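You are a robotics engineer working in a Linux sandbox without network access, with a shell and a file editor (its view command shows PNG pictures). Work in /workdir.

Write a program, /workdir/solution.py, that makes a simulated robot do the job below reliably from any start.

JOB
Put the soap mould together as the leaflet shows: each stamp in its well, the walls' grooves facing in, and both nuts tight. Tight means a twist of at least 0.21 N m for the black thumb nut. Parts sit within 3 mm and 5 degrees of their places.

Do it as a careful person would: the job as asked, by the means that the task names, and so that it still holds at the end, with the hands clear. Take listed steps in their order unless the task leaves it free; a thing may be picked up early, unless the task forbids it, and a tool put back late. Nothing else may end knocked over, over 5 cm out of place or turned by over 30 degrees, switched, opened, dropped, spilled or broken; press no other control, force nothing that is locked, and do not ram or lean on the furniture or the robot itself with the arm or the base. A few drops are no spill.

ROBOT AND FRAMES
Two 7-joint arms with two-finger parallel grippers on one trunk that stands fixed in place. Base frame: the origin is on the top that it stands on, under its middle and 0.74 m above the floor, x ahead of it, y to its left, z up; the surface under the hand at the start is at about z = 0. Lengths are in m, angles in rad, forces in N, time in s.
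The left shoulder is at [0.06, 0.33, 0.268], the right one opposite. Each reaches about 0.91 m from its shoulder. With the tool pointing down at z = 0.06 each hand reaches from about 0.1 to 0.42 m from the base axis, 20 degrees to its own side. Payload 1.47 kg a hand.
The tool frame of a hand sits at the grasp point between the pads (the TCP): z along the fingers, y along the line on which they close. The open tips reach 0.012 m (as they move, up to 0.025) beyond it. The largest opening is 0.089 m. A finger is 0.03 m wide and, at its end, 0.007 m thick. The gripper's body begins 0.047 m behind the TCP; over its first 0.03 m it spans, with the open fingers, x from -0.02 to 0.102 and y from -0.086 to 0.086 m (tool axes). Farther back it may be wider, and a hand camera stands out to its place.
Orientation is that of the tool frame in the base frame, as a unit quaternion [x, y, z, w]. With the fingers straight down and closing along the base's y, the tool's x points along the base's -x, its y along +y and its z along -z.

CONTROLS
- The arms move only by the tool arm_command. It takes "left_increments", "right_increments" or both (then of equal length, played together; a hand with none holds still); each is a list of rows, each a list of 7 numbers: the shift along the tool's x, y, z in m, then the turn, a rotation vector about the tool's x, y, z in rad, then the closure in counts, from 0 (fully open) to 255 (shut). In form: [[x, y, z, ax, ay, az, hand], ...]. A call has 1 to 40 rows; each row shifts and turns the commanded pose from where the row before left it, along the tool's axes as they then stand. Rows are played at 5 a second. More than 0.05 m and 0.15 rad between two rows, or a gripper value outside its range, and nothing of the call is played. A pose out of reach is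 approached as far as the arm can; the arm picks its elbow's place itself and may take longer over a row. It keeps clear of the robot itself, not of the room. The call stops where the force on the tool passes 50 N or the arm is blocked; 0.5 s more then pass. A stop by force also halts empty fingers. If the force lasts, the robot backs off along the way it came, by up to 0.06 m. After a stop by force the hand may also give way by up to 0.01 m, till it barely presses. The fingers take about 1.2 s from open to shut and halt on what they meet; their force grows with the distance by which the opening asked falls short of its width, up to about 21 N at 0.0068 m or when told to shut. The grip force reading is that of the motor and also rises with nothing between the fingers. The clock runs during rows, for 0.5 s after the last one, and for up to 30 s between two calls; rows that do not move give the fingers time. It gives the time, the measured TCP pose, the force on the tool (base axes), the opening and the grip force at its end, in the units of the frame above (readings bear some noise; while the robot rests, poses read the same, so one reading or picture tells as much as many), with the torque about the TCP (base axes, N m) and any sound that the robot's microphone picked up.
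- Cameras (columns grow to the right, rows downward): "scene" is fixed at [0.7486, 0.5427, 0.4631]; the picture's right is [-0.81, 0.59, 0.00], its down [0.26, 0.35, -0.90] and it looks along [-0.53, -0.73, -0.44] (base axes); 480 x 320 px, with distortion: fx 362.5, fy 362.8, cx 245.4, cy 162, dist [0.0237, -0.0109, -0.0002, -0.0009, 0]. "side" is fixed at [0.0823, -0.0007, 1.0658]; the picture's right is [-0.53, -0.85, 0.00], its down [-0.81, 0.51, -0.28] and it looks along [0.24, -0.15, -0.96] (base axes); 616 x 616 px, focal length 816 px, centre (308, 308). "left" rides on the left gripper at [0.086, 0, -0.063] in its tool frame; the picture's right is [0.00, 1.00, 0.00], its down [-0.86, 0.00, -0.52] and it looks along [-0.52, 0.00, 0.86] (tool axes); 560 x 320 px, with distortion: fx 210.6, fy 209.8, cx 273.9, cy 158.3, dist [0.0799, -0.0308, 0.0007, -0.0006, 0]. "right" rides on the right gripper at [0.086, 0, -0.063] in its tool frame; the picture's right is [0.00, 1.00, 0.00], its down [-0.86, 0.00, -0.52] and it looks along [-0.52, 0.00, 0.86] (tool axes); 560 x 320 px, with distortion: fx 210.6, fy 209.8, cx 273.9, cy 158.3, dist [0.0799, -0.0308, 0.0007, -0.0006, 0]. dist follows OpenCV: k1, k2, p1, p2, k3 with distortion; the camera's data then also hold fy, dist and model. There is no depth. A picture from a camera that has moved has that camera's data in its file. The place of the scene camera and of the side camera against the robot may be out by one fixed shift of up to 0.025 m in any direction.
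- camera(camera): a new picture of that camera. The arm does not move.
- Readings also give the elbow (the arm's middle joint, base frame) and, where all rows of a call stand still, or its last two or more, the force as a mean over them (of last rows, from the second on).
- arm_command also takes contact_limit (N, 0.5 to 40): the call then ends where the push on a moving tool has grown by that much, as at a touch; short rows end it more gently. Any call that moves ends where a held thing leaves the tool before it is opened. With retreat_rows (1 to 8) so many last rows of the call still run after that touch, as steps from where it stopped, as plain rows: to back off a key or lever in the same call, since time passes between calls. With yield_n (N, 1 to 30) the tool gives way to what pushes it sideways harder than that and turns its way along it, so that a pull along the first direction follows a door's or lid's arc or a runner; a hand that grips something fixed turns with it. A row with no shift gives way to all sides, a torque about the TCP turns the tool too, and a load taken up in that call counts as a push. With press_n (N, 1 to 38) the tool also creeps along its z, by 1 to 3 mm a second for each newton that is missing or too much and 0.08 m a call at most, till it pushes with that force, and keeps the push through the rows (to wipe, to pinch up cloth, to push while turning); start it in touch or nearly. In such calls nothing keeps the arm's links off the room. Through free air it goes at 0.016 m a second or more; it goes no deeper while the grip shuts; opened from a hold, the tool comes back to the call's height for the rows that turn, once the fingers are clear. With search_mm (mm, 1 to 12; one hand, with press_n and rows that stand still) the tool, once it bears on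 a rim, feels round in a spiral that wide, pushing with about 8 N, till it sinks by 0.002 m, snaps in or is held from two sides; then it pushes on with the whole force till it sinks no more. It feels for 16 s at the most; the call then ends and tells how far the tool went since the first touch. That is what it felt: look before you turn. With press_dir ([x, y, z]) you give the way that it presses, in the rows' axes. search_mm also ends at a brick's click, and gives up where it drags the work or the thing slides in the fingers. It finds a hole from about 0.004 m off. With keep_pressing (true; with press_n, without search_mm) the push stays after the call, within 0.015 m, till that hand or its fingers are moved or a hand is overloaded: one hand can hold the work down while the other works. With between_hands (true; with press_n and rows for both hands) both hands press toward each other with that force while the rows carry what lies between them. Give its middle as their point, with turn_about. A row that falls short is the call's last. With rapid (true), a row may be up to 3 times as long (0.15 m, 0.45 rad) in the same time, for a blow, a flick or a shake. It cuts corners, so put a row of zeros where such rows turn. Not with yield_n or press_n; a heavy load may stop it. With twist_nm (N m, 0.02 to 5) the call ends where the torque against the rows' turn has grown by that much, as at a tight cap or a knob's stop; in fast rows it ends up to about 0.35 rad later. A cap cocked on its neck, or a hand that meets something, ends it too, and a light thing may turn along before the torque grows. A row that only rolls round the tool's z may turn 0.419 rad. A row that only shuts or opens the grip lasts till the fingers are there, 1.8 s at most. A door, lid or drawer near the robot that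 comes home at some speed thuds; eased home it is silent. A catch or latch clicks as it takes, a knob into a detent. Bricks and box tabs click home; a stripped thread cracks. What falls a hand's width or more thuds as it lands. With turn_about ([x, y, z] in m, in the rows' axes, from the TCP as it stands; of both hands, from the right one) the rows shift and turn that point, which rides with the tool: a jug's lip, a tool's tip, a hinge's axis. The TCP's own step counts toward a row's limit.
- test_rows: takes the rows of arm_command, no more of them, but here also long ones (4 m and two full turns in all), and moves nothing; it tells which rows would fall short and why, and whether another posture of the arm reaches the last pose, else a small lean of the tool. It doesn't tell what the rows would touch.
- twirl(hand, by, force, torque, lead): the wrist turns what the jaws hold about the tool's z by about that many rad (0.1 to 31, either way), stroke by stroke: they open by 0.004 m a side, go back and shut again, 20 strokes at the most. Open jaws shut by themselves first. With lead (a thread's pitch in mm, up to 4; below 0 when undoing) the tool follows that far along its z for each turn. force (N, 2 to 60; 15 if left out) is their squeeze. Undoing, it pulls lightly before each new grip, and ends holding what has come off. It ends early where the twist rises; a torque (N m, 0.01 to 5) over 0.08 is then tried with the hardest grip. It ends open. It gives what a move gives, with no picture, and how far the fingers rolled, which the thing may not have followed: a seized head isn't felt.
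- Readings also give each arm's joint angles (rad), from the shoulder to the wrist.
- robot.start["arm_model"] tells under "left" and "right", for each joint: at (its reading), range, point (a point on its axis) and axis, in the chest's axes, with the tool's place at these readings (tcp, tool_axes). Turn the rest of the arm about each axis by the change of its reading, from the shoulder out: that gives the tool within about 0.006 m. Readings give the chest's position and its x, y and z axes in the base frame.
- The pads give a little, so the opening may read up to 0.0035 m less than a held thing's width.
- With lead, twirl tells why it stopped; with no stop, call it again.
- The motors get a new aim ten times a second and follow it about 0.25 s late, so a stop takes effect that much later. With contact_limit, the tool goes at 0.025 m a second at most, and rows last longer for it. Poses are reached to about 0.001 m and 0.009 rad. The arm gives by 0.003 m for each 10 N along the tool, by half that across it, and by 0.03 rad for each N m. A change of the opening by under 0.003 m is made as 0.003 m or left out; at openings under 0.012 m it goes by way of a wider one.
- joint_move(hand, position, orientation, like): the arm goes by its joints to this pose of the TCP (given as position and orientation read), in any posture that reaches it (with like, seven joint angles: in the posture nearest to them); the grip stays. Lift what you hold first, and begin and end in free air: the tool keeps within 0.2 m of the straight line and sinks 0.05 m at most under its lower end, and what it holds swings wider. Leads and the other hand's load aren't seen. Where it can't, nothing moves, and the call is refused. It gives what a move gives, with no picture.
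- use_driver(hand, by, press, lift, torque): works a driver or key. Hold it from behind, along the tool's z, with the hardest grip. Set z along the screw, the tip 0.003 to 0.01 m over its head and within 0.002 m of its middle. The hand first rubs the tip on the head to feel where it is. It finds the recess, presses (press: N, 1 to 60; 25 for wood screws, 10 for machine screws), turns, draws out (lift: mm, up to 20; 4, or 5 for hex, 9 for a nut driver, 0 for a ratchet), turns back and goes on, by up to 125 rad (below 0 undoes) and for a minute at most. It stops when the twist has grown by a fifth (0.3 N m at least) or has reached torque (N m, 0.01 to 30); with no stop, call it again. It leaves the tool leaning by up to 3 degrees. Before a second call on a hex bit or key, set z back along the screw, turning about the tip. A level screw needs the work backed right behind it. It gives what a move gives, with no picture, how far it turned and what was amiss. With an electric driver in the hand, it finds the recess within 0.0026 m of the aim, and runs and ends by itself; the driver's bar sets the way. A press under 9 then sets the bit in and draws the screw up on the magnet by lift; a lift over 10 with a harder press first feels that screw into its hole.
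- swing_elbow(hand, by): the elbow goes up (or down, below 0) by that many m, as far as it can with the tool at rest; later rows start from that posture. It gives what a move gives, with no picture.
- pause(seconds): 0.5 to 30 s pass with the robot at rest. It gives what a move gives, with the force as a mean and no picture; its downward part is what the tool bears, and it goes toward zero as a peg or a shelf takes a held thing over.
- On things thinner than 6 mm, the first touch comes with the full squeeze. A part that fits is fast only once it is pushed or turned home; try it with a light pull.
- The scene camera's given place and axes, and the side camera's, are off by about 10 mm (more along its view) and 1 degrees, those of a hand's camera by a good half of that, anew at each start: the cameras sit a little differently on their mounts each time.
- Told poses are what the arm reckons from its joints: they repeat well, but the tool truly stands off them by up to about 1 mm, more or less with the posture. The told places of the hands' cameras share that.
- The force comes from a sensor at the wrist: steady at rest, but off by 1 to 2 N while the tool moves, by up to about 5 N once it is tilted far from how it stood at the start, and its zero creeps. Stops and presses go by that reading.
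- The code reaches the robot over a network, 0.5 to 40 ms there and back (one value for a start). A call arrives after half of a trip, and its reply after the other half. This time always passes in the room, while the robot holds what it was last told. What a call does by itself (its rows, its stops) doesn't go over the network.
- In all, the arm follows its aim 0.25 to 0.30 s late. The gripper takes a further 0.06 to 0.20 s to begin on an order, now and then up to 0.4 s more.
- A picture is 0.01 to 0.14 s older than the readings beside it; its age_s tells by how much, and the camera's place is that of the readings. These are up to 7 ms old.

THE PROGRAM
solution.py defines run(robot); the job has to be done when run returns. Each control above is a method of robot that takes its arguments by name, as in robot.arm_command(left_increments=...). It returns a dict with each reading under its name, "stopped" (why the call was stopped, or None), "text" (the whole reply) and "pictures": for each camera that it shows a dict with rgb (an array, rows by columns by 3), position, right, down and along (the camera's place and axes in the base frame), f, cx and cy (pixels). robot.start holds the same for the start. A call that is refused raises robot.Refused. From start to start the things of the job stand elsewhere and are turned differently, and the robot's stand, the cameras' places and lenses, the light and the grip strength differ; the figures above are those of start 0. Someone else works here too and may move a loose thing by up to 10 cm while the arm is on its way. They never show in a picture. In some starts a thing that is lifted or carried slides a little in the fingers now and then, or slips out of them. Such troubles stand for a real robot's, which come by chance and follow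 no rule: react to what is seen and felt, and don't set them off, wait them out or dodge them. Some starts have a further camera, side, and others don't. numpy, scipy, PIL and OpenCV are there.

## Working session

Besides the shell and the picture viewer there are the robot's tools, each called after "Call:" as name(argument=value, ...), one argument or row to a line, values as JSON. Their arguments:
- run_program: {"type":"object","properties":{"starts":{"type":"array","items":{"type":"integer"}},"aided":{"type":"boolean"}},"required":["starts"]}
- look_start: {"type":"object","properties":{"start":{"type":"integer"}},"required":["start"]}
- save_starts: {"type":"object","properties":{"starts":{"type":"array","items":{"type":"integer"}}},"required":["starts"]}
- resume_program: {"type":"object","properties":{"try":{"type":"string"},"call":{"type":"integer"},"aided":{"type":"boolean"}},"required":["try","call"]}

Start 0 reads:
t: 0.0
left_position: [0.4581, -0.0673, 0.23]
left_orientation: [-0.001, 1.0, 0.0, -0.001]
left_ft_force: [0.0, 0.0, 0.0]
left_wrist_torque: [0.0, 0.0, 0.0]
left_opening: 0.0889
left_finger_force: 0.1
left_joint angles: [0.663, 0.314, 0.141, 1.637, -0.047, 1.196, -2.325]
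left_elbow: [0.166, 0.2381, 0.5311]
right_position: [0.3773, -0.4616, 0.3494]
right_orientation: [0.0, 1.0, 0.0, 0.0]
right_ft_force: [0.0, 0.0, 0.0]
right_wrist_torque: [0.0, 0.0, 0.0]
right_opening: 0.0889
right_finger_force: 0.1
right_joint angles: [-1.061, -0.536, 0.492, 2.121, 0.243, 1.504, 2.496]
right_elbow: [0.0282, -0.222, 0.544]
chest position: [-0.0001, 0.0001, 0.268]
chest axes: [[1.0, 0.0, 0.0], [0.0, 1.0, 0.0], [0.0, 0.0, 1.0]]
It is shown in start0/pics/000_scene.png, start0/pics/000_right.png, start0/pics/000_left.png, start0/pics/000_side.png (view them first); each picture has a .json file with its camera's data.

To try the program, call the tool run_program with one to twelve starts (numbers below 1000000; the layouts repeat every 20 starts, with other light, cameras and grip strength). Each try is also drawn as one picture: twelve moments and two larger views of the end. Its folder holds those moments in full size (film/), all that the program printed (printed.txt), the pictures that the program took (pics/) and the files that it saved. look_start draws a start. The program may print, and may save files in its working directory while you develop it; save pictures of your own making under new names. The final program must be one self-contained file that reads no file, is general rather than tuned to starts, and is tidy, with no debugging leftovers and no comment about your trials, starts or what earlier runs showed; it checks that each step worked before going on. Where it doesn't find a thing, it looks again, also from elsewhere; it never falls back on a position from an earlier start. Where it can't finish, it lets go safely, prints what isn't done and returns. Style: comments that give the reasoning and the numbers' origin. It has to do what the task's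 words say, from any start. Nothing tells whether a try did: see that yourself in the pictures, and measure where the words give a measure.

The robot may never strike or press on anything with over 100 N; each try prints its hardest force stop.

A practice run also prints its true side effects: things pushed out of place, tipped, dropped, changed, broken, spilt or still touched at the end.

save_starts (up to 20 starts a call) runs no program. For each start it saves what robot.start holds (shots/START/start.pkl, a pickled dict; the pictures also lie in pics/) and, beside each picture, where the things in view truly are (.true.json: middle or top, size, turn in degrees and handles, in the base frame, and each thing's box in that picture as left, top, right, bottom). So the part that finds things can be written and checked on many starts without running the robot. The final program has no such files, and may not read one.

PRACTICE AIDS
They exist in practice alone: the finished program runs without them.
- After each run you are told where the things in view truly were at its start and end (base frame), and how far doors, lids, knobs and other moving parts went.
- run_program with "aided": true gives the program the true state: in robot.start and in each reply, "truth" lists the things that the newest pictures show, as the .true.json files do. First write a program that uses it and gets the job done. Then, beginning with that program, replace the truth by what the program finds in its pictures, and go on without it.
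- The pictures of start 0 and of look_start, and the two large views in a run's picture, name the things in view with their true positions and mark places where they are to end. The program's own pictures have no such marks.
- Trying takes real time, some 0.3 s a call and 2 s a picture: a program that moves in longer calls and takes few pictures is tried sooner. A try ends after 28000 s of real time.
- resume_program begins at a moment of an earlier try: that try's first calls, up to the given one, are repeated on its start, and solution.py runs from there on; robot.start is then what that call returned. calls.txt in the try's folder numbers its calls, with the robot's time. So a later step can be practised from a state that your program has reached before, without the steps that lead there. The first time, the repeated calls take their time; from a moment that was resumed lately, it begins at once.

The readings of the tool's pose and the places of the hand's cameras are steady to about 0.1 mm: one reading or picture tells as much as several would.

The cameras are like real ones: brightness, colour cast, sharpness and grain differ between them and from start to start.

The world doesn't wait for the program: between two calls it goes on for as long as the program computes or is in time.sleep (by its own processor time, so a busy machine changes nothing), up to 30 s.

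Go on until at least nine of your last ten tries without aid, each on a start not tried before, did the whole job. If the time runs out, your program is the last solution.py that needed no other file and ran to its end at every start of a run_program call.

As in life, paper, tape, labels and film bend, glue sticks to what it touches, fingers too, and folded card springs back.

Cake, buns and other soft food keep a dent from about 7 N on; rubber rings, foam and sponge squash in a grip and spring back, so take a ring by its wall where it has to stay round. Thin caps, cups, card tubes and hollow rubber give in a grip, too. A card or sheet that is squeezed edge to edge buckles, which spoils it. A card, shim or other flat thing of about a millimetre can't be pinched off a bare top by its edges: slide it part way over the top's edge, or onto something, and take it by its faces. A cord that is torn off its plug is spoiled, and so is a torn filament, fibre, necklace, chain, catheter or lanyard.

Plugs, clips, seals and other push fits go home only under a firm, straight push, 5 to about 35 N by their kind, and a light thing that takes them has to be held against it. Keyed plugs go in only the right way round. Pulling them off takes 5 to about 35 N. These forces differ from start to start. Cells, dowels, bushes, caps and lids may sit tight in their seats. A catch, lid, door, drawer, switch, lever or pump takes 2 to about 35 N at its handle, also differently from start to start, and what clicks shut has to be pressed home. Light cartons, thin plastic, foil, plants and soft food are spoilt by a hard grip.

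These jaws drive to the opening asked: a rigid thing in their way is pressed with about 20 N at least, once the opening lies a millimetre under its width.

```bash
cd /workdir; ls -laR . | head -100; cat start0/pics/*.json; nproc; free -g; python3 -V; python3 -c "import cv2, scipy, numpy; print(cv2.__version__, scipy.__version__, numpy.__version__)"
```

```text
.:
total 16
drwxr-xr-x  4 agent agent 4096 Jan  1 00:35 .
drwxr-xr-x 22 root  root  4096 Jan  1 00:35 ..
drwxr-xr-x  2 agent agent 4096 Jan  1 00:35 pics
drwxr-xr-x  3 agent agent 4096 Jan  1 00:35 start0

./pics:
total 8
drwxr-xr-x 2 agent agent 4096 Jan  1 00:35 .
drwxr-xr-x 4 agent agent 4096 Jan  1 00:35 ..

./start0:
total 12
drwxr-xr-x 3 agent agent 4096 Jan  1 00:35 .
drwxr-xr-x 4 agent agent 4096 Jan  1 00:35 ..
drwxr-xr-x 2 agent agent 4096 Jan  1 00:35 pics

./start0/pics:
total 1352
drwxr-xr-x 2 agent agent   4096 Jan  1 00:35 .
drwxr-xr-x 3 agent agent   4096 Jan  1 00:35 ..
-rw-r--r-- 1 agent agent    275 Jan  1  1970 000_left.json
-rw-r--r-- 1 agent agent 305673 Jan  1  1970 000_left.png
-rw-r--r-- 1 agent agent    277 Jan  1  1970 000_right.json
-rw-r--r-- 1 agent agent 276292 Jan  1  1970 000_right.png
-rw-r--r-- 1 agent agent    275 Jan  1  1970 000_scene.json
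-rw-r--r-- 1 agent agent 252498 Jan  1  1970 000_scene.png
-rw-r--r-- 1 agent agent    196 Jan  1  1970 000_side.json
-rw-r--r-- 1 agent agent 519971 Jan  1  1970 000_side.png
{"position": [0.3711, -0.0677, 0.2932], "right": [-0.0004, 1.0, 0.0001], "down": [0.8563, 0.0002, 0.5164], "along": [0.5164, 0.0003, -0.8563], "f": 210.6, "cx": 273.9, "cy": 158.3, "fy": 209.8, "dist": [0.0799, -0.0308, 0.0007, -0.0006, 0], "model": "radial", "age_s": 0.095}{"position": [0.2917, -0.4624, 0.4122], "right": [0.0011, 1.0, -0.0001], "down": [0.8558, -0.0008, 0.5174], "along": [0.5174, -0.0007, -0.8558], "f": 210.6, "cx": 273.9, "cy": 158.3, "fy": 209.8, "dist": [0.0799, -0.0308, 0.0007, -0.0006, 0], "model": "radial", "age_s": 0.087}{"position": [0.7486, 0.5427, 0.4631], "right": [-0.8097, 0.5869, 0.0], "down": [0.257, 0.3546, -0.899], "along": [-0.5276, -0.7279, -0.438], "f": 362.5, "cx": 245.4, "cy": 162.0, "fy": 362.8, "dist": [0.0237, -0.0109, -0.0002, -0.0009, 0], "model": "radial", "age_s": 0.077}{"position": [0.0823, -0.0007, 1.0658], "right": [-0.53, -0.848, 0.0], "down": [-0.8146, 0.5091, -0.278], "along": [0.2358, -0.1474, -0.9606], "f": 815.7, "cx": 308.0, "cy": 308.0, "age_s": 0.078}2
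               total        used        free      shared  buff/cache   available
Mem:               3           0           3           0           0           3
Swap:              0           0           0
Python 3.13.15
4.12.0 1.16.1 2.3.5
```

View /workdir/start0/pics/000_scene.png

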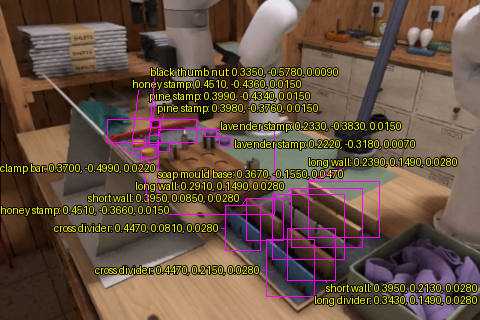

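View /workdir/start0/pics/000_side.png

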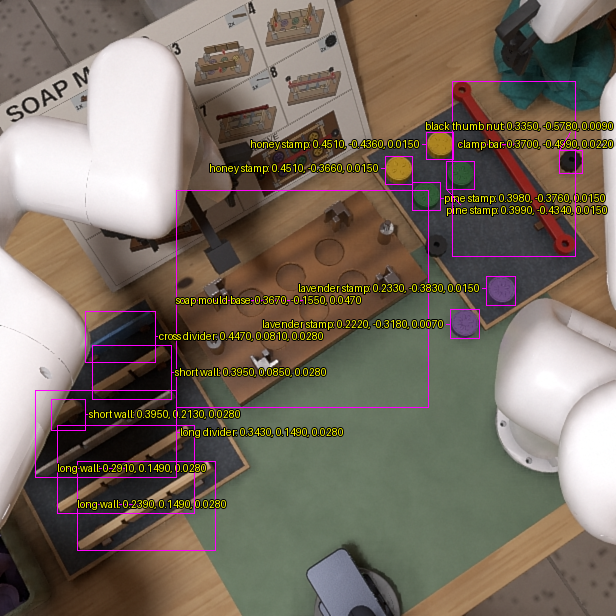

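View /workdir/start0/pics/000_left.png

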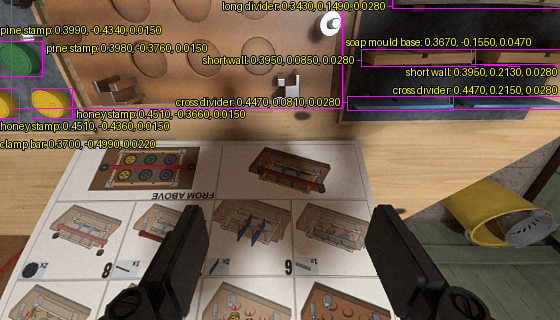

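View /workdir/start0/pics/000_right.png

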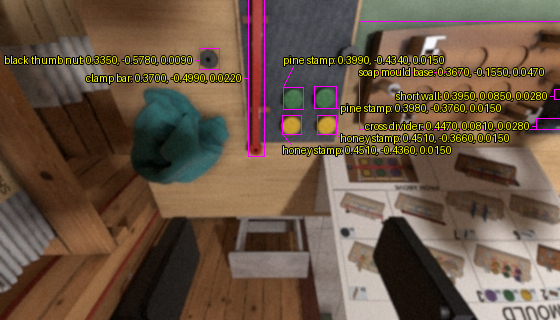

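Call:
save_starts(
  starts=[0,1,2,3,4,5,6,7,8,9,10,11,12,13,14,15,16,17,18,19],
)

```text
shots/0: start.pkl, pics/000_scene.true.json, pics/000_right.true.json, pics/000_left.true.json, pics/000_side.true.json
shots/1: start.pkl, pics/000_scene.true.json, pics/000_right.true.json, pics/000_left.true.json, pics/000_side.true.json
shots/2: start.pkl, pics/000_scene.true.json, pics/000_right.true.json, pics/000_left.true.json, pics/000_side.true.json
shots/3: start.pkl, pics/000_scene.true.json, pics/000_right.true.json, pics/000_left.true.json, pics/000_side.true.json
shots/4: start.pkl, pics/000_scene.true.json, pics/000_right.true.json, pics/000_left.true.json, pics/000_side.true.json
shots/5: start.pkl, pics/000_scene.true.json, pics/000_right.true.json, pics/000_left.true.json, pics/000_side.true.json
shots/6: start.pkl, pics/000_scene.true.json, pics/000_right.true.json, pics/000_left.true.json, pics/000_side.true.json
shots/7: start.pkl, pics/000_scene.true.json, pics/000_right.true.json, pics/000_left.true.json, pics/000_side.true.json
shots/8: start.pkl, pics/000_scene.true.json, pics/000_right.true.json, pics/000_left.true.json, pics/000_side.true.json
shots/9: start.pkl, pics/000_scene.true.json, pics/000_right.true.json, pics/000_left.true.json, pics/000_side.true.json
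shots/10: start.pkl, pics/000_scene.true.json, pics/000_right.true.json, pics/000_left.true.json, pics/000_side.true.json
shots/11: start.pkl, pics/000_scene.true.json, pics/000_right.true.json, pics/000_left.true.json, pics/000_side.true.json
shots/12: start.pkl, pics/000_scene.true.json, pics/000_right.true.json, pics/000_left.true.json, pics/000_side.true.json
shots/13: start.pkl, pics/000_scene.true.json, pics/000_right.true.json, pics/000_left.true.json, pics/000_side.true.json
shots/14: start.pkl, pics/000_scene.true.json, pics/000_right.true.json, pics/000_left.true.json, pics/000_side.true.json
shots/15: start.pkl, pics/000_scene.true.json, pics/000_right.true.json, pics/000_left.true.json, pics/000_side.true.json
shots/16: start.pkl, pics/000_scene.true.json, pics/000_right.true.json, pics/000_left.true.json, pics/000_side.true.json
shots/17: start.pkl, pics/000_scene.true.json, pics/000_right.true.json, pics/000_left.true.json, pics/000_side.true.json
shots/18: start.pkl, pics/000_scene.true.json, pics/000_right.true.json, pics/000_left.true.json, pics/000_side.true.json
shots/19: start.pkl, pics/000_scene.true.json, pics/000_right.true.json, pics/000_left.true.json, pics/000_side.true.json
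```

```bash
cd /workdir; ls -la shots/0 shots/0/pics; cat shots/0/pics/000_side.true.json; echo; python3 -c "
import pickle
s=pickle.load(open('shots/0/start.pkl','rb'))
for k,v in s.items():
    if k=='pictures':
        for c,p in v.items(): print(c,{a:(b.shape if a=='rgb' else b) for a,b in p.items()})
    else: print(k,':',v)
"
```

```text
shots/0:
total 2632
drwxr-xr-x  3 agent agent    4096 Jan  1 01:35 .
drwxr-xr-x 22 agent agent    4096 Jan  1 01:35 ..
drwxr-xr-x  2 agent agent    4096 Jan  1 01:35 pics
-rw-r--r--  1 agent agent 2679761 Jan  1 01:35 start.pkl

shots/0/pics:
total 1340
drwxr-xr-x 2 agent agent   4096 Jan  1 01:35 .
drwxr-xr-x 3 agent agent   4096 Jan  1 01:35 ..
-rw-r--r-- 1 agent agent    275 Jan  1  1970 000_left.json
-rw-r--r-- 1 agent agent 300179 Jan  1  1970 000_left.png
-rw-r--r-- 1 agent agent   2620 Jan  1  1970 000_left.true.json
-rw-r--r-- 1 agent agent    277 Jan  1  1970 000_right.json
-rw-r--r-- 1 agent agent 273863 Jan  1  1970 000_right.png
-rw-r--r-- 1 agent agent   2577 Jan  1  1970 000_right.true.json
-rw-r--r-- 1 agent agent    275 Jan  1  1970 000_scene.json
-rw-r--r-- 1 agent agent 232040 Jan  1  1970 000_scene.png
-rw-r--r-- 1 agent agent   2788 Jan  1  1970 000_scene.true.json
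-rw-r--r-- 1 agent agent    196 Jan  1  1970 000_side.json
-rw-r--r-- 1 agent agent 519311 Jan  1  1970 000_side.png
-rw-r--r-- 1 agent agent   2751 Jan  1  1970 000_side.true.json
{"time_s": 0.0, "things": [{"name": "soap mould base", "centre": [0.367, -0.155, 0.047], "size": [0.296, 0.152, 0.093], "yaw": -88.0, "tilt": 0, "foot_top_z": [0.0, 0.093], "box": [176, 190, 428, 407]}, {"name": "long wall", "centre": [0.239, 0.149, 0.028], "size": [0.18, 0.01, 0.04], "yaw": 90.0, "tilt": 0, "foot_top_z": [0.008, 0.048], "box": [77, 461, 215, 550]}, {"name": "short wall", "centre": [0.395, 0.213, 0.028], "size": [0.102, 0.01, 0.04], "yaw": 90.0, "tilt": 0, "foot_top_z": [0.008, 0.048], "box": [51, 399, 85, 430]}, {"name": "cross divider", "centre": [0.447, 0.215, 0.028], "size": [0.111, 0.004, 0.04], "yaw": -90.0, "tilt": 0, "foot_top_z": [0.008, 0.048]}, {"name": "long wall", "centre": [0.291, 0.149, 0.028], "size": [0.18, 0.01, 0.04], "yaw": 90.0, "tilt": 0, "foot_top_z": [0.008, 0.048], "box": [57, 425, 194, 513]}, {"name": "short wall", "centre": [0.395, 0.085, 0.028], "size": [0.102, 0.01, 0.04], "yaw": 90.0, "tilt": 0, "foot_top_z": [0.008, 0.048], "box": [92, 345, 171, 399]}, {"name": "cross divider", "centre": [0.447, 0.081, 0.028], "size": [0.111, 0.004, 0.04], "yaw": -90.0, "tilt": 0, "foot_top_z": [0.008, 0.048], "box": [85, 311, 155, 362]}, {"name": "long divider", "centre": [0.343, 0.149, 0.028], "size": [0.189, 0.004, 0.04], "yaw": -90.0, "tilt": 0, "foot_top_z": [0.008, 0.048], "box": [35, 390, 176, 477]}, {"name": "lavender stamp", "centre": [0.222, -0.318, 0.007], "size": [0.036, 0.036, 0.014], "yaw": -157.0, "tilt": 0, "foot_top_z": [0.0, 0.015], "box": [450, 309, 479, 338]}, {"name": "lavender stamp", "centre": [0.233, -0.383, 0.015], "size": [0.036, 0.036,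 0.014], "yaw": -149.0, "tilt": 0, "foot_top_z": [0.008, 0.023], "box": [486, 276, 515, 305]}, {"name": "pine stamp", "centre": [0.398, -0.376, 0.015], "size": [0.036, 0.036, 0.014], "yaw": 177.0, "tilt": 0, "foot_top_z": [0.008, 0.023], "box": [412, 182, 440, 210]}, {"name": "pine stamp", "centre": [0.399, -0.434, 0.015], "size": [0.036, 0.036, 0.014], "yaw": -176.0, "tilt": 0, "foot_top_z": [0.008, 0.023], "box": [446, 161, 474, 189]}, {"name": "honey stamp", "centre": [0.451, -0.366, 0.015], "size": [0.036, 0.036, 0.014], "yaw": -90.0, "tilt": 0, "foot_top_z": [0.008, 0.023], "box": [385, 156, 412, 184]}, {"name": "honey stamp", "centre": [0.451, -0.436, 0.015], "size": [0.036, 0.036, 0.014], "yaw": -90.0, "tilt": 0, "foot_top_z": [0.008, 0.023], "box": [426, 132, 453, 159]}, {"name": "clamp bar", "centre": [0.37, -0.499, 0.022], "size": [0.29, 0.026, 0.012], "yaw": -4.0, "tilt": 0, "foot_top_z": [0.016, 0.028], "box": [452, 81, 575, 256]}, {"name": "black thumb nut", "centre": [0.335, -0.578, 0.009], "size": [0.03, 0.03, 0.017], "yaw": 124.0, "tilt": 0, "foot_top_z": [0.0, 0.017], "box": [559, 150, 582, 173]}]}
stopped : None
text : t: 0.0
left_position: [0.4581, -0.0673, 0.23]
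left_orientation: [-0.001, 1.0, 0.0, -0.001]
left_ft_force: [0.0, 0.0, 0.0]
left_wrist_torque: [0.0, 0.0, 0.0]
left_opening: 0.0889
left_finger_force: 0.1
left_joint angles: [0.663, 0.314, 0.141, 1.637, -0.047, 1.196, -2.325]
left_elbow: [0.166, 0.2381, 0.5311]
right_position: [0.3773, -0.4616, 0.3494]
right_orientation: [0.0, 1.0, 0.0, 0.0]
right_ft_force: [0.0, 0.0, 0.0]
right_wrist_torque: [0.0, 0.0, 0.0]
right_opening: 0.0889
right_finger_force: 0.1
right_joint angles: [-1.061, -0.536, 0.492, 2.121, 0.243, 1.504, 2.496]
right_elbow: [0.0282, -0.222, 0.544]
chest position: [-0.0001, 0.0001, 0.268]
chest axes: [[1.0, 0.0, 0.0], [0.0, 1.0, 0.0], [0.0, 0.0, 1.0]]
t : 0.0
left_position : [0.4581, -0.0673, 0.23]
left_orientation : [-0.001, 1.0, 0.0, -0.001]
left_ft_force : [0.0, 0.0, 0.0]
left_wrist_torque : [0.0, 0.0, 0.0]
left_opening : 0.0889
left_finger_force : 0.1
left_joint angles : [0.663, 0.314, 0.141, 1.637, -0.047, 1.196, -2.325]
left_elbow : [0.166, 0.2381, 0.5311]
right_position : [0.3773, -0.4616, 0.3494]
right_orientation : [0.0, 1.0, 0.0, 0.0]
right_ft_force : [0.0, 0.0, 0.0]
right_wrist_torque : [0.0, 0.0, 0.0]
right_opening : 0.0889
right_finger_force : 0.1
right_joint angles : [-1.061, -0.536, 0.492, 2.121, 0.243, 1.504, 2.496]
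right_elbow : [0.0282, -0.222, 0.544]
chest position : [-0.0001, 0.0001, 0.268]
chest axes : [[1.0, 0.0, 0.0], [0.0, 1.0, 0.0], [0.0, 0.0, 1.0]]
scene {'position': array([0.7486, 0.5427, 0.4631]), 'right': array([-0.8097,  0.5869,  0.    ]), 'down': array([ 0.257 ,  0.3546, -0.899 ]), 'along': array([-0.5276, -0.7279, -0.438 ]), 'f': 362.5, 'cx': 245.4, 'cy': 162.0, 'fy': 362.8, 'dist': array([ 0.0237, -0.0109, -0.0002, -0.0009,  0.    ]), 'model': 'radial', 'age_s': 0.077, 'rgb': (320, 480, 3)}
right {'position': array([ 0.2917, -0.4624,  0.4122]), 'right': array([ 1.1e-03,  1.0e+00, -1.0e-04]), 'down': array([ 8.558e-01, -8.000e-04,  5.174e-01]), 'along': array([ 5.174e-01, -7.000e-04, -8.558e-01]), 'f': 210.6, 'cx': 273.9, 'cy': 158.3, 'fy': 209.8, 'dist': array([ 0.0799, -0.0308,  0.0007, -0.0006,  0.    ]), 'model': 'radial', 'age_s': 0.087, 'rgb': (320, 560, 3)}
left {'position': array([ 0.3711, -0.0677,  0.2932]), 'right': array([-4.e-04,  1.e+00,  1.e-04]), 'down': array([8.563e-01, 2.000e-04, 5.164e-01]), 'along': array([ 5.164e-01,  3.000e-04, -8.563e-01]), 'f': 210.6, 'cx': 273.9, 'cy': 158.3, 'fy': 209.8, 'dist': array([ 0.0799, -0.0308,  0.0007, -0.0006,  0.    ]), 'model': 'radial', 'age_s': 0.095, 'rgb': (320, 560, 3)}
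side {'position': array([ 8.2300e-02, -7.0000e-04,  1.0658e+00]), 'right': array([-0.53 , -0.848,  0.   ]), 'down': array([-0.8146,  0.5091, -0.278 ]), 'along': array([ 0.2358, -0.1474, -0.9606]), 'f': 815.7, 'cx': 308.0, 'cy': 308.0, 'age_s': 0.078, 'rgb': (616, 616, 3)}
arm_model : {'left': {'at': [0.66357, 0.31346, 0.14137, 1.6366, -0.04625, 1.19573, -2.32443], 'range': [[-3.05433, 3.05433], [-2.02458, 2.05949], [-3.05433, 3.05433], [-0.05236, 3.15905], [-3.05433, 3.05433], [-1.65806, 3.10669], [-3.05433, 3.05433]], 'point': [[0.06, 0.33, 0.0], [0.06, 0.33, 0.0], [0.1312, 0.2744, 0.2788], [0.1656, 0.2381, 0.2627], [0.4061, -0.0121, 0.209], [0.4061, -0.0121, 0.209], [0.4581, -0.0673, 0.1119]], 'axis': [[0.0, 0.0, -1.0], [0.616, 0.7878, 0.0], [-0.2429, 0.1899, -0.9513], [0.7154, 0.6974, -0.0434], [-0.6377, 0.6771, 0.3672], [0.7278, 0.6857, -0.0004], [0.0009, -0.0003, 1.0]], 'slides': [False, False, False, False, False, False, False], 'tcp': [0.458, -0.0673, -0.0379], 'tool_axes': [[-1.0, -0.002, 0.0009], [-0.002, 1.0, 0.0003], [-0.0009, 0.0003, -1.0]]}, 'right': {'at': [-1.06116, -0.53494, 0.49166, 2.11988, 0.24347, 1.50517, 2.49512], 'range': [[-3.05433, 3.05433], [-2.02458, 2.05949], [-3.05433, 3.05433], [-0.05236, 3.15905], [-3.05433, 3.05433], [-1.65806, 3.10669], [-3.05433, 3.05433]], 'point': [[0.06, -0.33, 0.0], [0.06, -0.33, 0.0], [-0.0129, -0.1996, 0.2521], [0.0282, -0.2223, 0.2757], [0.3163, -0.416, 0.3283], [0.3163, -0.416, 0.3283], [0.377, -0.4618, 0.2313]], 'axis': [[0.0, 0.0, 1.0], [0.8729, 0.4878, 0.0], [-0.2487, 0.445, 0.8603], [0.5715, 0.7846, -0.2407], [0.7969, -0.6006, -0.0656], [0.6018, 0.7986, -0.0001], [-0.0001, -0.0001, -1.0]], 'slides': [False, False, False, False, False, False, False], 'tcp': [0.377, -0.4618, 0.0815], 'tool_axes': [[-1.0, -0.0006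, 0.0001], [-0.0006, 1.0, -0.0001], [-0.0001, -0.0001, -1.0]]}}
```

```bash
cd /workdir; mkdir -p v; python3 -c "
import cv2, numpy as np, glob
for cam,sc in (('side',0.8),('scene',1),('left',0.9),('right',0.9)):
  ims=[]
  for s in range(20):
    im=cv2.imread(f'shots/{s}/pics/000_{cam}.png')
    im=cv2.resize(im,None,fx=sc,fy=sc,interpolation=cv2.INTER_AREA)
    cv2.putText(im,str(s),(5,25),0,0.9,(0,255,255),2)
    ims.append(im)
  print(cam,set(i.shape for i in ims))
  if cam=='side':
    for k in range(0,20,6):
      g=ims[k:k+6]
      while len(g)<6: g.append(np.zeros_like(ims[0]))
      cv2.imwrite(f'v/{cam}_{k}.png',np.vstack([np.hstack(g[:3]),np.hstack(g[3:])]))
  else:
    for k in range(0,20,12):
      g=ims[k:k+12]
      while len(g)<12: g.append(np.zeros_like(ims[0]))
      cv2.imwrite(f'v/{cam}_{k}.png',np.vstack([np.hstack(g[i:i+3]) for i in range(0,12,3)]))
"; ls v
```

```text
side {(493, 493, 3)}
scene {(320, 480, 3)}
left {(288, 504, 3)}
right {(288, 504, 3)}
left_0.png
left_12.png
right_0.png
right_12.png
scene_0.png
scene_12.png
side_0.png
side_12.png
side_18.png
side_6.png
```

View /workdir/v/side_0.png

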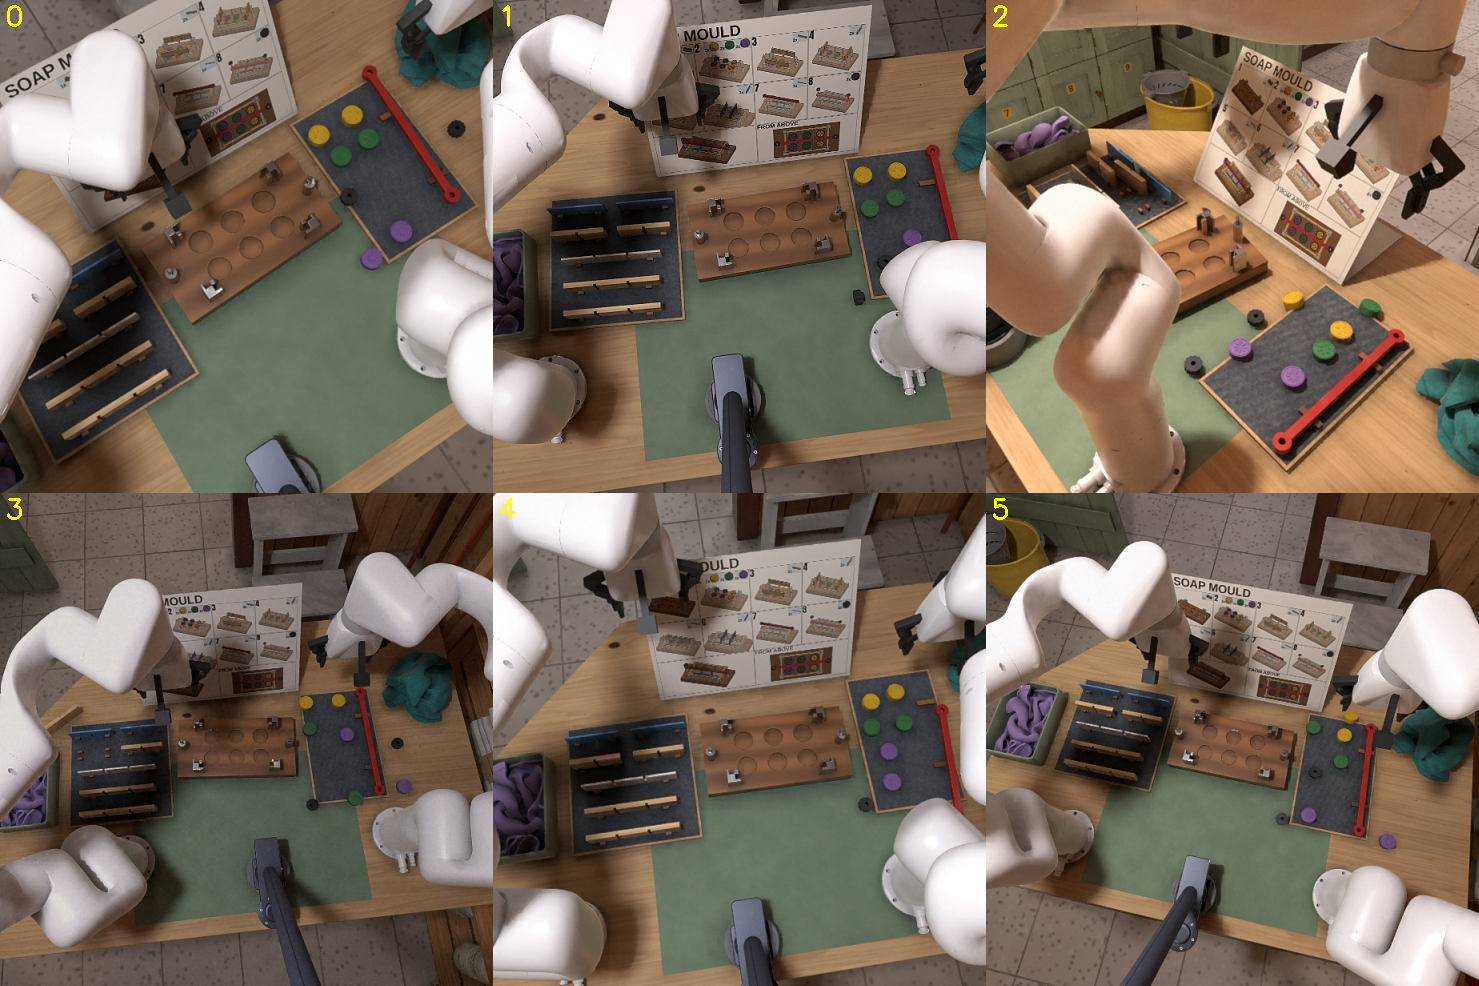

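View /workdir/v/scene_0.png

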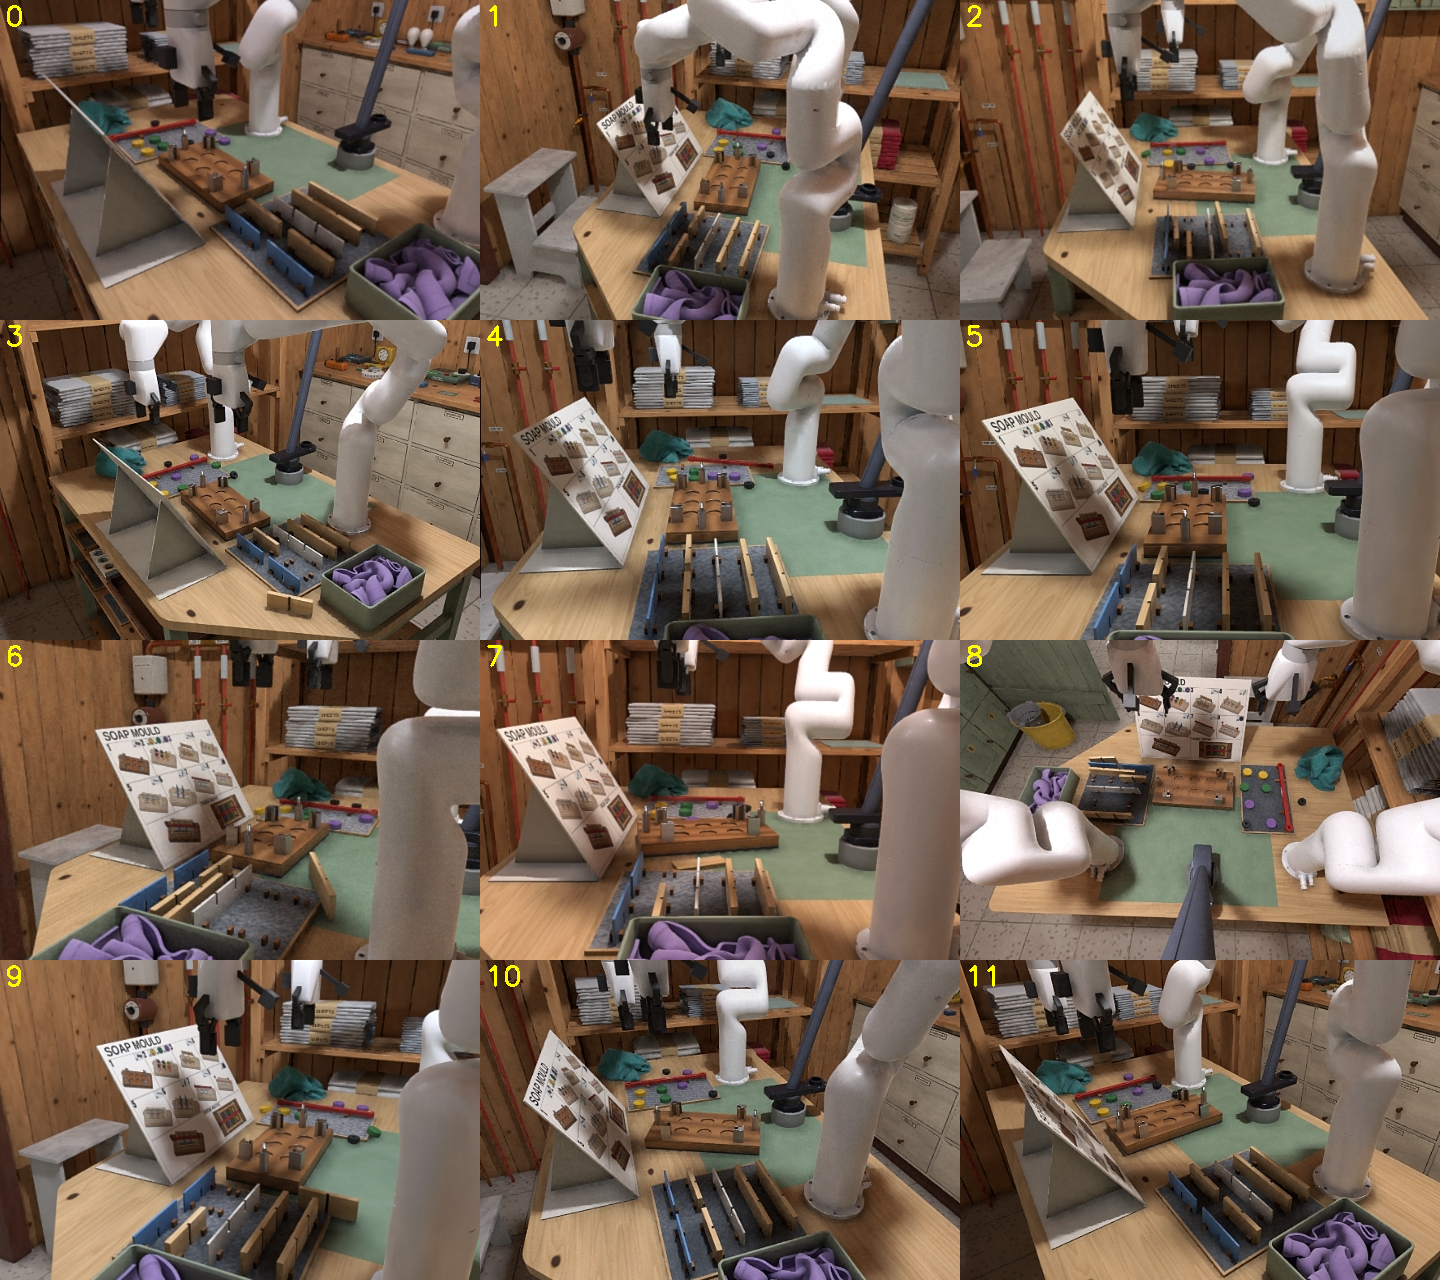

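View /workdir/v/left_0.png

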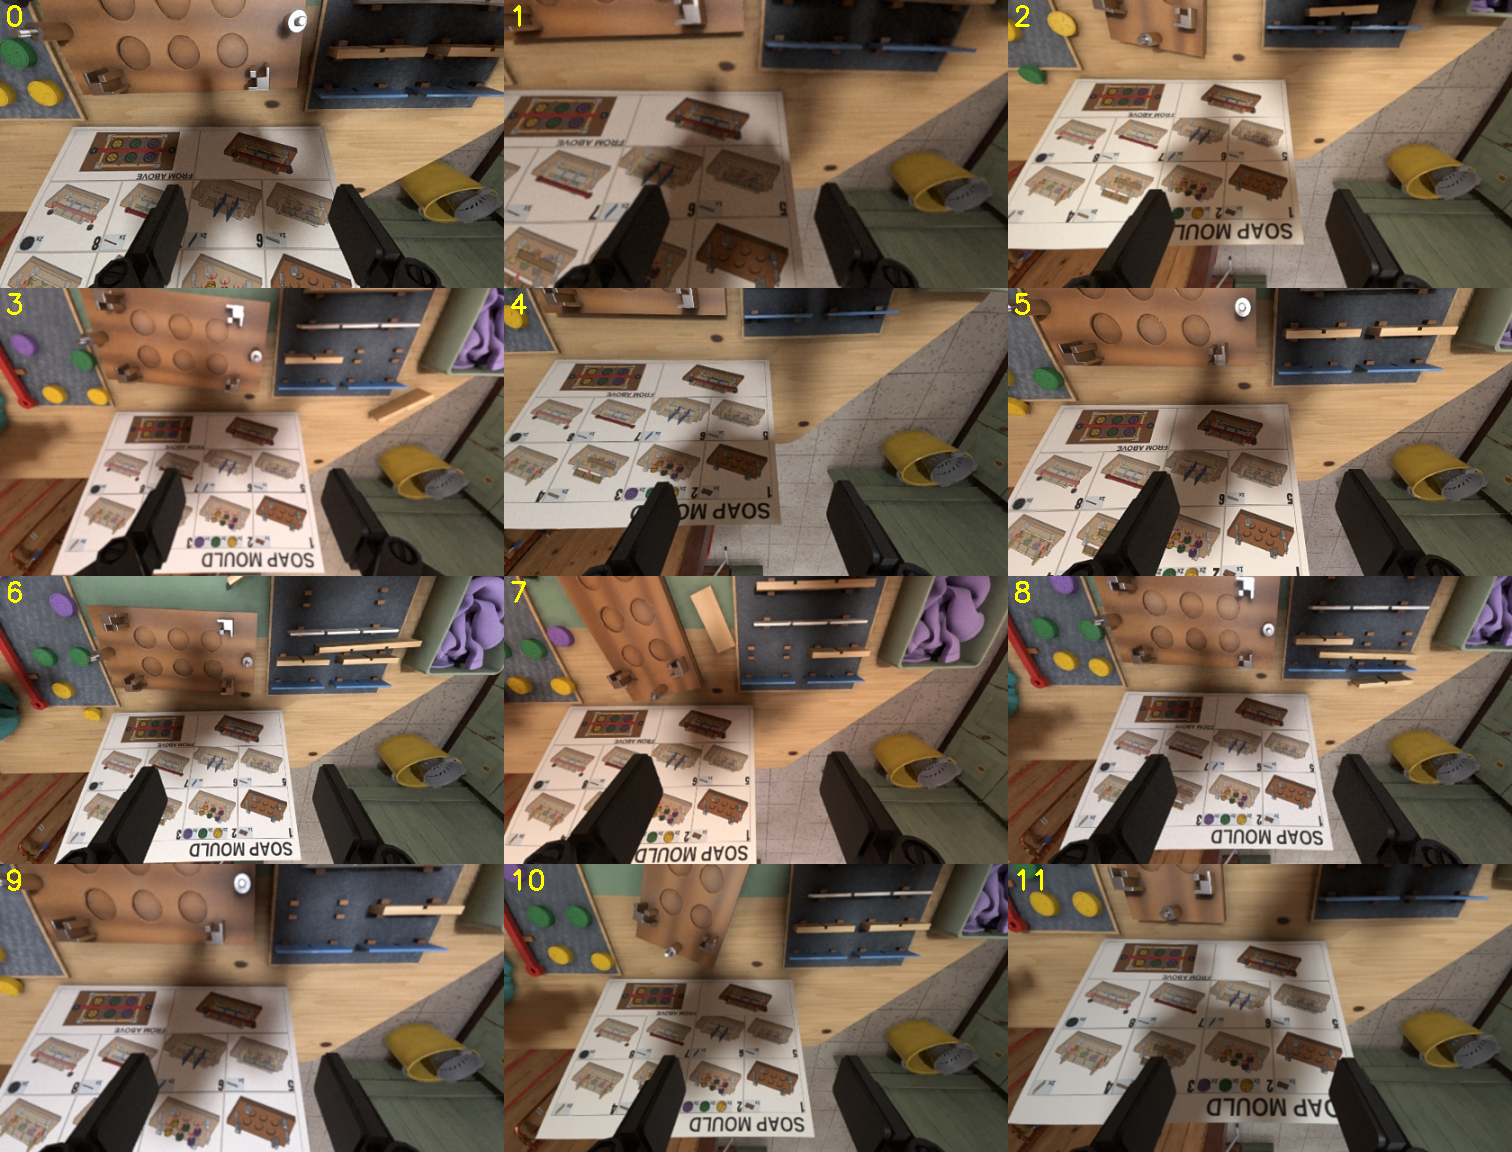

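```bash
cd /workdir; cat > truth.py <<'E'
import json,glob
def truth(s):
    out=[]
    for f in sorted(glob.glob(f'/workdir/shots/{s}/pics/*.true.json')):
        for t in json.load(open(f))['things']:
            if not any(o['name']==t['name'] and o['centre']==t['centre'] for o in out): out.append(t)
    return sorted(out,key=lambda t:(t['name'],t['centre']))
if __name__=='__main__':
    for s in range(20):
        T=truth(s)
        print('==',s,len(T))
        line=''
        for t in T:
            n=''.join(w[:2] for w in t['name'].split())
            c=t['centre']
            line+=f"{n}({c[0]*1000:.0f},{c[1]*1000:.0f},{c[2]*1000:.0f}|{t['yaw']:.0f}{'|T'+str(t['tilt']) if t['tilt'] else ''}) "
        print(line)
E
python3 truth.py
```

```text
== 0 16
blthnu(335,-578,9|124) clba(370,-499,22|-4) crdi(447,81,28|-90) crdi(447,215,28|-90) host(451,-436,15|-90) host(451,-366,15|-90) last(222,-318,7|-157) last(233,-383,15|-149) lodi(343,149,28|-90) lowa(239,149,28|90) lowa(291,149,28|90) pist(398,-376,15|177) pist(399,-434,15|-176) shwa(395,85,28|90) shwa(395,213,28|90) somoba(367,-155,47|-88) 
== 1 16
blthnu(217,-324,17|47) clba(301,-465,22|0) crdi(394,126,28|-92) crdi(399,260,28|-92) host(401,-386,15|-90) host(401,-316,15|-90) last(228,-552,7|70) last(257,-386,15|-90) lodi(292,197,28|-92) lowa(188,201,28|88) lowa(240,199,28|88) pist(329,-316,15|-90) pist(344,-371,15|-179) shwa(342,131,28|88) shwa(347,259,28|88) somoba(309,-107,47|-88) 
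== 2 16
blthnu(211,-263,9|98) clba(350,-449,22|0) crdi(423,124,28|-91) crdi(426,258,28|-91) host(422,-279,13|60|T21) host(429,-380,15|-173) last(283,-293,15|87) last(307,-386,15|-90) lodi(321,193,28|-91) lowa(217,195,28|89) lowa(290,154,28|91) pist(379,-386,15|-90) pist(507,-380,13|-180|T22) shwa(374,256,28|89) shwa(402,184,28|-89) somoba(310,-96,47|-9) 
== 3 16
blthnu(286,-374,9|26) clba(300,-299,22|0) crdi(388,278,28|-90) crdi(388,412,28|-90) host(416,-239,15|169) host(419,-152,15|57) last(173,-368,7|-129) last(320,-245,15|-132) lodi(284,345,28|-90) lowa(180,345,28|90) lowa(232,345,28|90) pist(154,-237,15|99) pist(346,-151,15|-150) shwa(336,281,28|90) shwa(437,488,20|-55) somoba(314,44,47|-95) 
== 4 16
blthnu(221,-269,9|65) clba(259,-456,20|-4|T6) crdi(438,128,28|-90) crdi(438,262,28|-90) host(436,-328,15|-126) host(451,-386,15|-90) last(257,-330,15|115) last(321,-339,15|-161) lodi(334,195,28|-90) lowa(230,195,28|90) lowa(282,195,28|90) pist(379,-386,15|-90) pist(379,-316,15|-90) shwa(386,131,28|90) shwa(386,259,28|90) somoba(358,-106,47|-91) 
== 5 16
blthnu(208,-167,9|4) clba(350,-349,22|0) crdi(438,228,28|-90) crdi(438,362,28|-90) host(451,-286,15|-90) host(507,-296,13|-8|T22) last(209,-422,7|-128) last(229,-228,15|149) lodi(334,295,28|-90) lowa(230,295,28|90) lowa(282,295,28|90) pist(379,-286,15|-90) pist(456,-205,15|-18) shwa(386,231,28|90) shwa(386,359,28|90) somoba(355,-10,47|-90) 
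== 6 16
blthnu(283,-441,9|-59) clba(350,-349,22|0) crdi(438,228,28|-90) crdi(438,362,28|-90) host(451,-286,15|-90) host(516,-254,11|77|T15) last(228,-297,15|15) last(289,-204,15|82) lodi(334,295,28|-90) lowa(216,173,28|117) lowa(360,348,28|-88) pist(379,-286,15|-90) pist(379,-216,15|-90) shwa(386,231,28|90) shwa(386,359,28|90) somoba(370,-10,47|-92) 
== 7 16
blthnu(255,-264,15|173|T90) clba(350,-449,22|0) crdi(438,128,28|-90) crdi(438,262,28|-90) host(451,-386,15|-90) host(454,-299,15|106) last(306,-393,15|-91) last(359,-261,7|-164) lodi(334,195,28|-90) lowa(230,195,28|90) lowa(282,195,28|90) pist(379,-386,15|-90) pist(379,-316,15|-90) shwa(333,28,5|-159|T90) shwa(386,259,28|90) somoba(323,-114,47|12) 
== 8 16
blthnu(279,-368,9|-135) clba(300,-299,22|0) crdi(396,274,28|-91) crdi(398,408,28|-91) host(389,-228,15|-30) host(401,-166,15|-90) last(184,-240,15|-67) last(257,-166,15|-90) lodi(293,343,28|-91) lowa(189,345,28|89) lowa(371,364,28|-93) pist(329,-236,15|-90) pist(332,-152,15|8) shwa(344,278,28|89) shwa(427,416,28|94) somoba(316,43,47|-92) 
== 9 16
blthnu(230,-171,9|65) clba(350,-349,22|0) crdi(438,228,28|-90) crdi(438,362,28|-90) host(451,-286,15|-90) host(513,-295,12|-118|T17) last(250,-435,7|91) last(325,-445,7|-89) lodi(334,295,28|-90) lowa(230,295,28|90) lowa(282,295,28|90) pist(191,-238,12|1|T19) pist(395,-268,15|96) shwa(214,183,28|-1) shwa(386,359,28|90) somoba(355,-10,47|-90) 
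== 10 16
blthnu(174,-197,17|-12) clba(300,-349,22|0) crdi(396,370,28|-90) crdi(397,236,28|-90) host(401,-286,15|-90) host(414,-208,15|-55) last(211,-419,7|-19) last(256,-299,15|-28) lodi(292,302,28|-90) lowa(188,302,28|90) lowa(240,302,28|90) pist(329,-286,15|-90) pist(329,-216,15|-90) shwa(344,366,28|90) shwa(345,238,28|90) somoba(257,15,47|-24) 
== 11 16
blthnu(163,-240,17|-107) clba(300,-399,22|0) crdi(388,178,28|-90) crdi(388,312,28|-90) host(401,-336,15|-90) host(401,-266,15|-90) last(227,-486,7|-152) last(256,-337,15|69) lodi(284,245,28|-90) lowa(180,245,28|90) lowa(232,245,28|90) pist(329,-266,15|-90) pist(347,-338,15|-23) shwa(336,181,28|90) shwa(336,309,28|90) somoba(274,-112,47|179) 
== 12 16
blthnu(166,-256,17|-26) clba(300,-399,22|0) crdi(388,178,28|-90) crdi(388,312,28|-90) host(401,-266,15|-90) host(419,-349,15|-162) last(251,-480,7|146) last(269,-312,15|150) lodi(284,245,28|-90) lowa(180,245,28|90) lowa(232,245,28|90) pist(329,-266,15|-90) pist(347,-345,15|171) shwa(336,181,28|90) shwa(439,335,20|87) somoba(305,-60,47|-90) 
== 13 16
blthnu(353,-485,9|67) clba(350,-399,22|0) crdi(438,178,28|-90) crdi(438,312,28|-90) host(449,-253,15|-91) host(451,-336,15|-90) last(235,-214,7|-57) last(307,-266,15|-90) lodi(334,245,28|-90) lowa(236,226,28|-98) lowa(282,245,28|90) pist(379,-266,15|-90) pist(388,-324,15|-69) shwa(386,181,28|90) shwa(386,309,28|90) somoba(370,-56,47|-91) 
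== 14 16
blthnu(235,-316,17|-90) clba(263,-480,13|-3|T23) crdi(438,128,28|-90) crdi(438,262,28|-90) host(433,-400,15|-152) host(512,-360,12|90|T17) last(292,-382,15|89) last(307,-316,15|-90) lodi(334,195,28|-90) lowa(263,74,28|179) lowa(282,195,28|90) pist(379,-386,15|-90) pist(379,-316,15|-90) shwa(386,131,28|90) shwa(467,276,28|99) somoba(337,-185,47|179) 
== 15 16
blthnu(253,-437,9|-44) clba(350,-349,22|0) crdi(438,228,28|-90) crdi(438,362,28|-90) host(451,-286,15|-90) host(514,-290,12|-178|T16) last(309,-221,15|60) last(334,-438,7|137) lodi(334,295,28|-90) lowa(230,295,28|90) lowa(282,295,28|90) pist(379,-286,15|-90) pist(379,-193,15|107) shwa(386,359,28|90) shwa(468,343,28|98) somoba(328,-10,47|-13) 
== 16 16
blthnu(245,-475,9|-148) clba(300,-399,22|0) crdi(398,318,28|-89) crdi(401,184,28|-89) host(401,-336,15|-90) host(415,-224,12|-142|T17) last(169,-280,15|-176) last(183,-226,12|-84|T18) lodi(296,249,28|-89) lowa(173,143,28|-82) lowa(244,247,28|91) pist(329,-336,15|-90) pist(329,-228,13|45|T20) shwa(349,186,28|91) shwa(461,321,5|85|T90) somoba(281,-88,47|-180) 
== 17 16
blthnu(338,-261,9|-136) clba(350,-449,22|0) crdi(438,128,28|-90) crdi(438,262,28|-90) host(451,-386,15|-90) host(513,-388,12|58|T17) last(213,-526,7|-122) last(219,-396,15|-77) lodi(334,195,28|-90) lowa(230,195,28|90) lowa(260,144,28|85) pist(379,-386,15|-90) pist(379,-316,15|-90) shwa(386,259,28|90) shwa(464,225,28|-97) somoba(346,-139,47|179) 
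== 18 16
blthnu(203,-230,13|172|T48) clba(300,-399,22|0) crdi(388,178,28|-90) crdi(388,312,28|-90) host(401,-336,15|-90) host(423,-229,13|-82|T21) last(245,-468,7|-6) last(254,-319,15|-82) lodi(284,245,28|-90) lowa(180,245,28|90) lowa(232,245,28|90) pist(329,-336,15|-90) pist(329,-266,15|-90) shwa(365,249,28|-86) shwa(440,233,20|90) somoba(305,-60,47|-90) 
== 19 16
blthnu(205,-287,16|141|T6) clba(350,-449,22|0) crdi(438,128,28|-90) crdi(438,262,28|-90) host(451,-386,15|-90) host(505,-394,14|84|T25) last(230,-530,7|106) last(232,-382,15|-36) lodi(334,195,28|-90) lowa(230,195,28|90) lowa(282,195,28|90) pist(379,-386,15|-90) pist(439,-328,15|44) shwa(386,259,28|90) shwa(471,168,28|-106) somoba(355,-110,47|-90) 
```

Call:
look_start(
  start=7,
)

```text
t: 0.0
left_position: [0.381, 0.0886, 0.3465]
left_orientation: [0.0, 1.0, 0.0, 0.0]
left_ft_force: [0.0, 0.0, 0.0]
left_wrist_torque: [0.0, 0.0, 0.0]
left_opening: 0.0888
left_finger_force: 0.0
left_joint angles: [0.836, -0.262, -0.164, 1.969, -0.042, 1.431, -2.457]
left_elbow: [0.049, 0.3551, 0.5639]
right_position: [0.3784, -0.2654, 0.3357]
right_orientation: [-0.001, 1.0, -0.001, 0.0]
right_ft_force: [0.0, 0.0, 0.0]
right_wrist_torque: [0.0, 0.0, 0.0]
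right_opening: 0.0888
right_finger_force: 0.1
right_joint angles: [1.279, -0.787, -0.71, 2.187, -0.482, 1.602, -2.426]
right_elbow: [0.041, -0.5119, 0.503]
chest position: [-0.0, -0.0, 0.268]
chest axes: [[1.0, 0.0004, 0.0], [-0.0004, 1.0, 0.0], [0.0, 0.0, 1.0]]
pictures: runs/002_start7/pics/000_scene.png, runs/002_start7/pics/000_right.png, runs/002_start7/pics/000_left.png, runs/002_start7/pics/000_side.png
```

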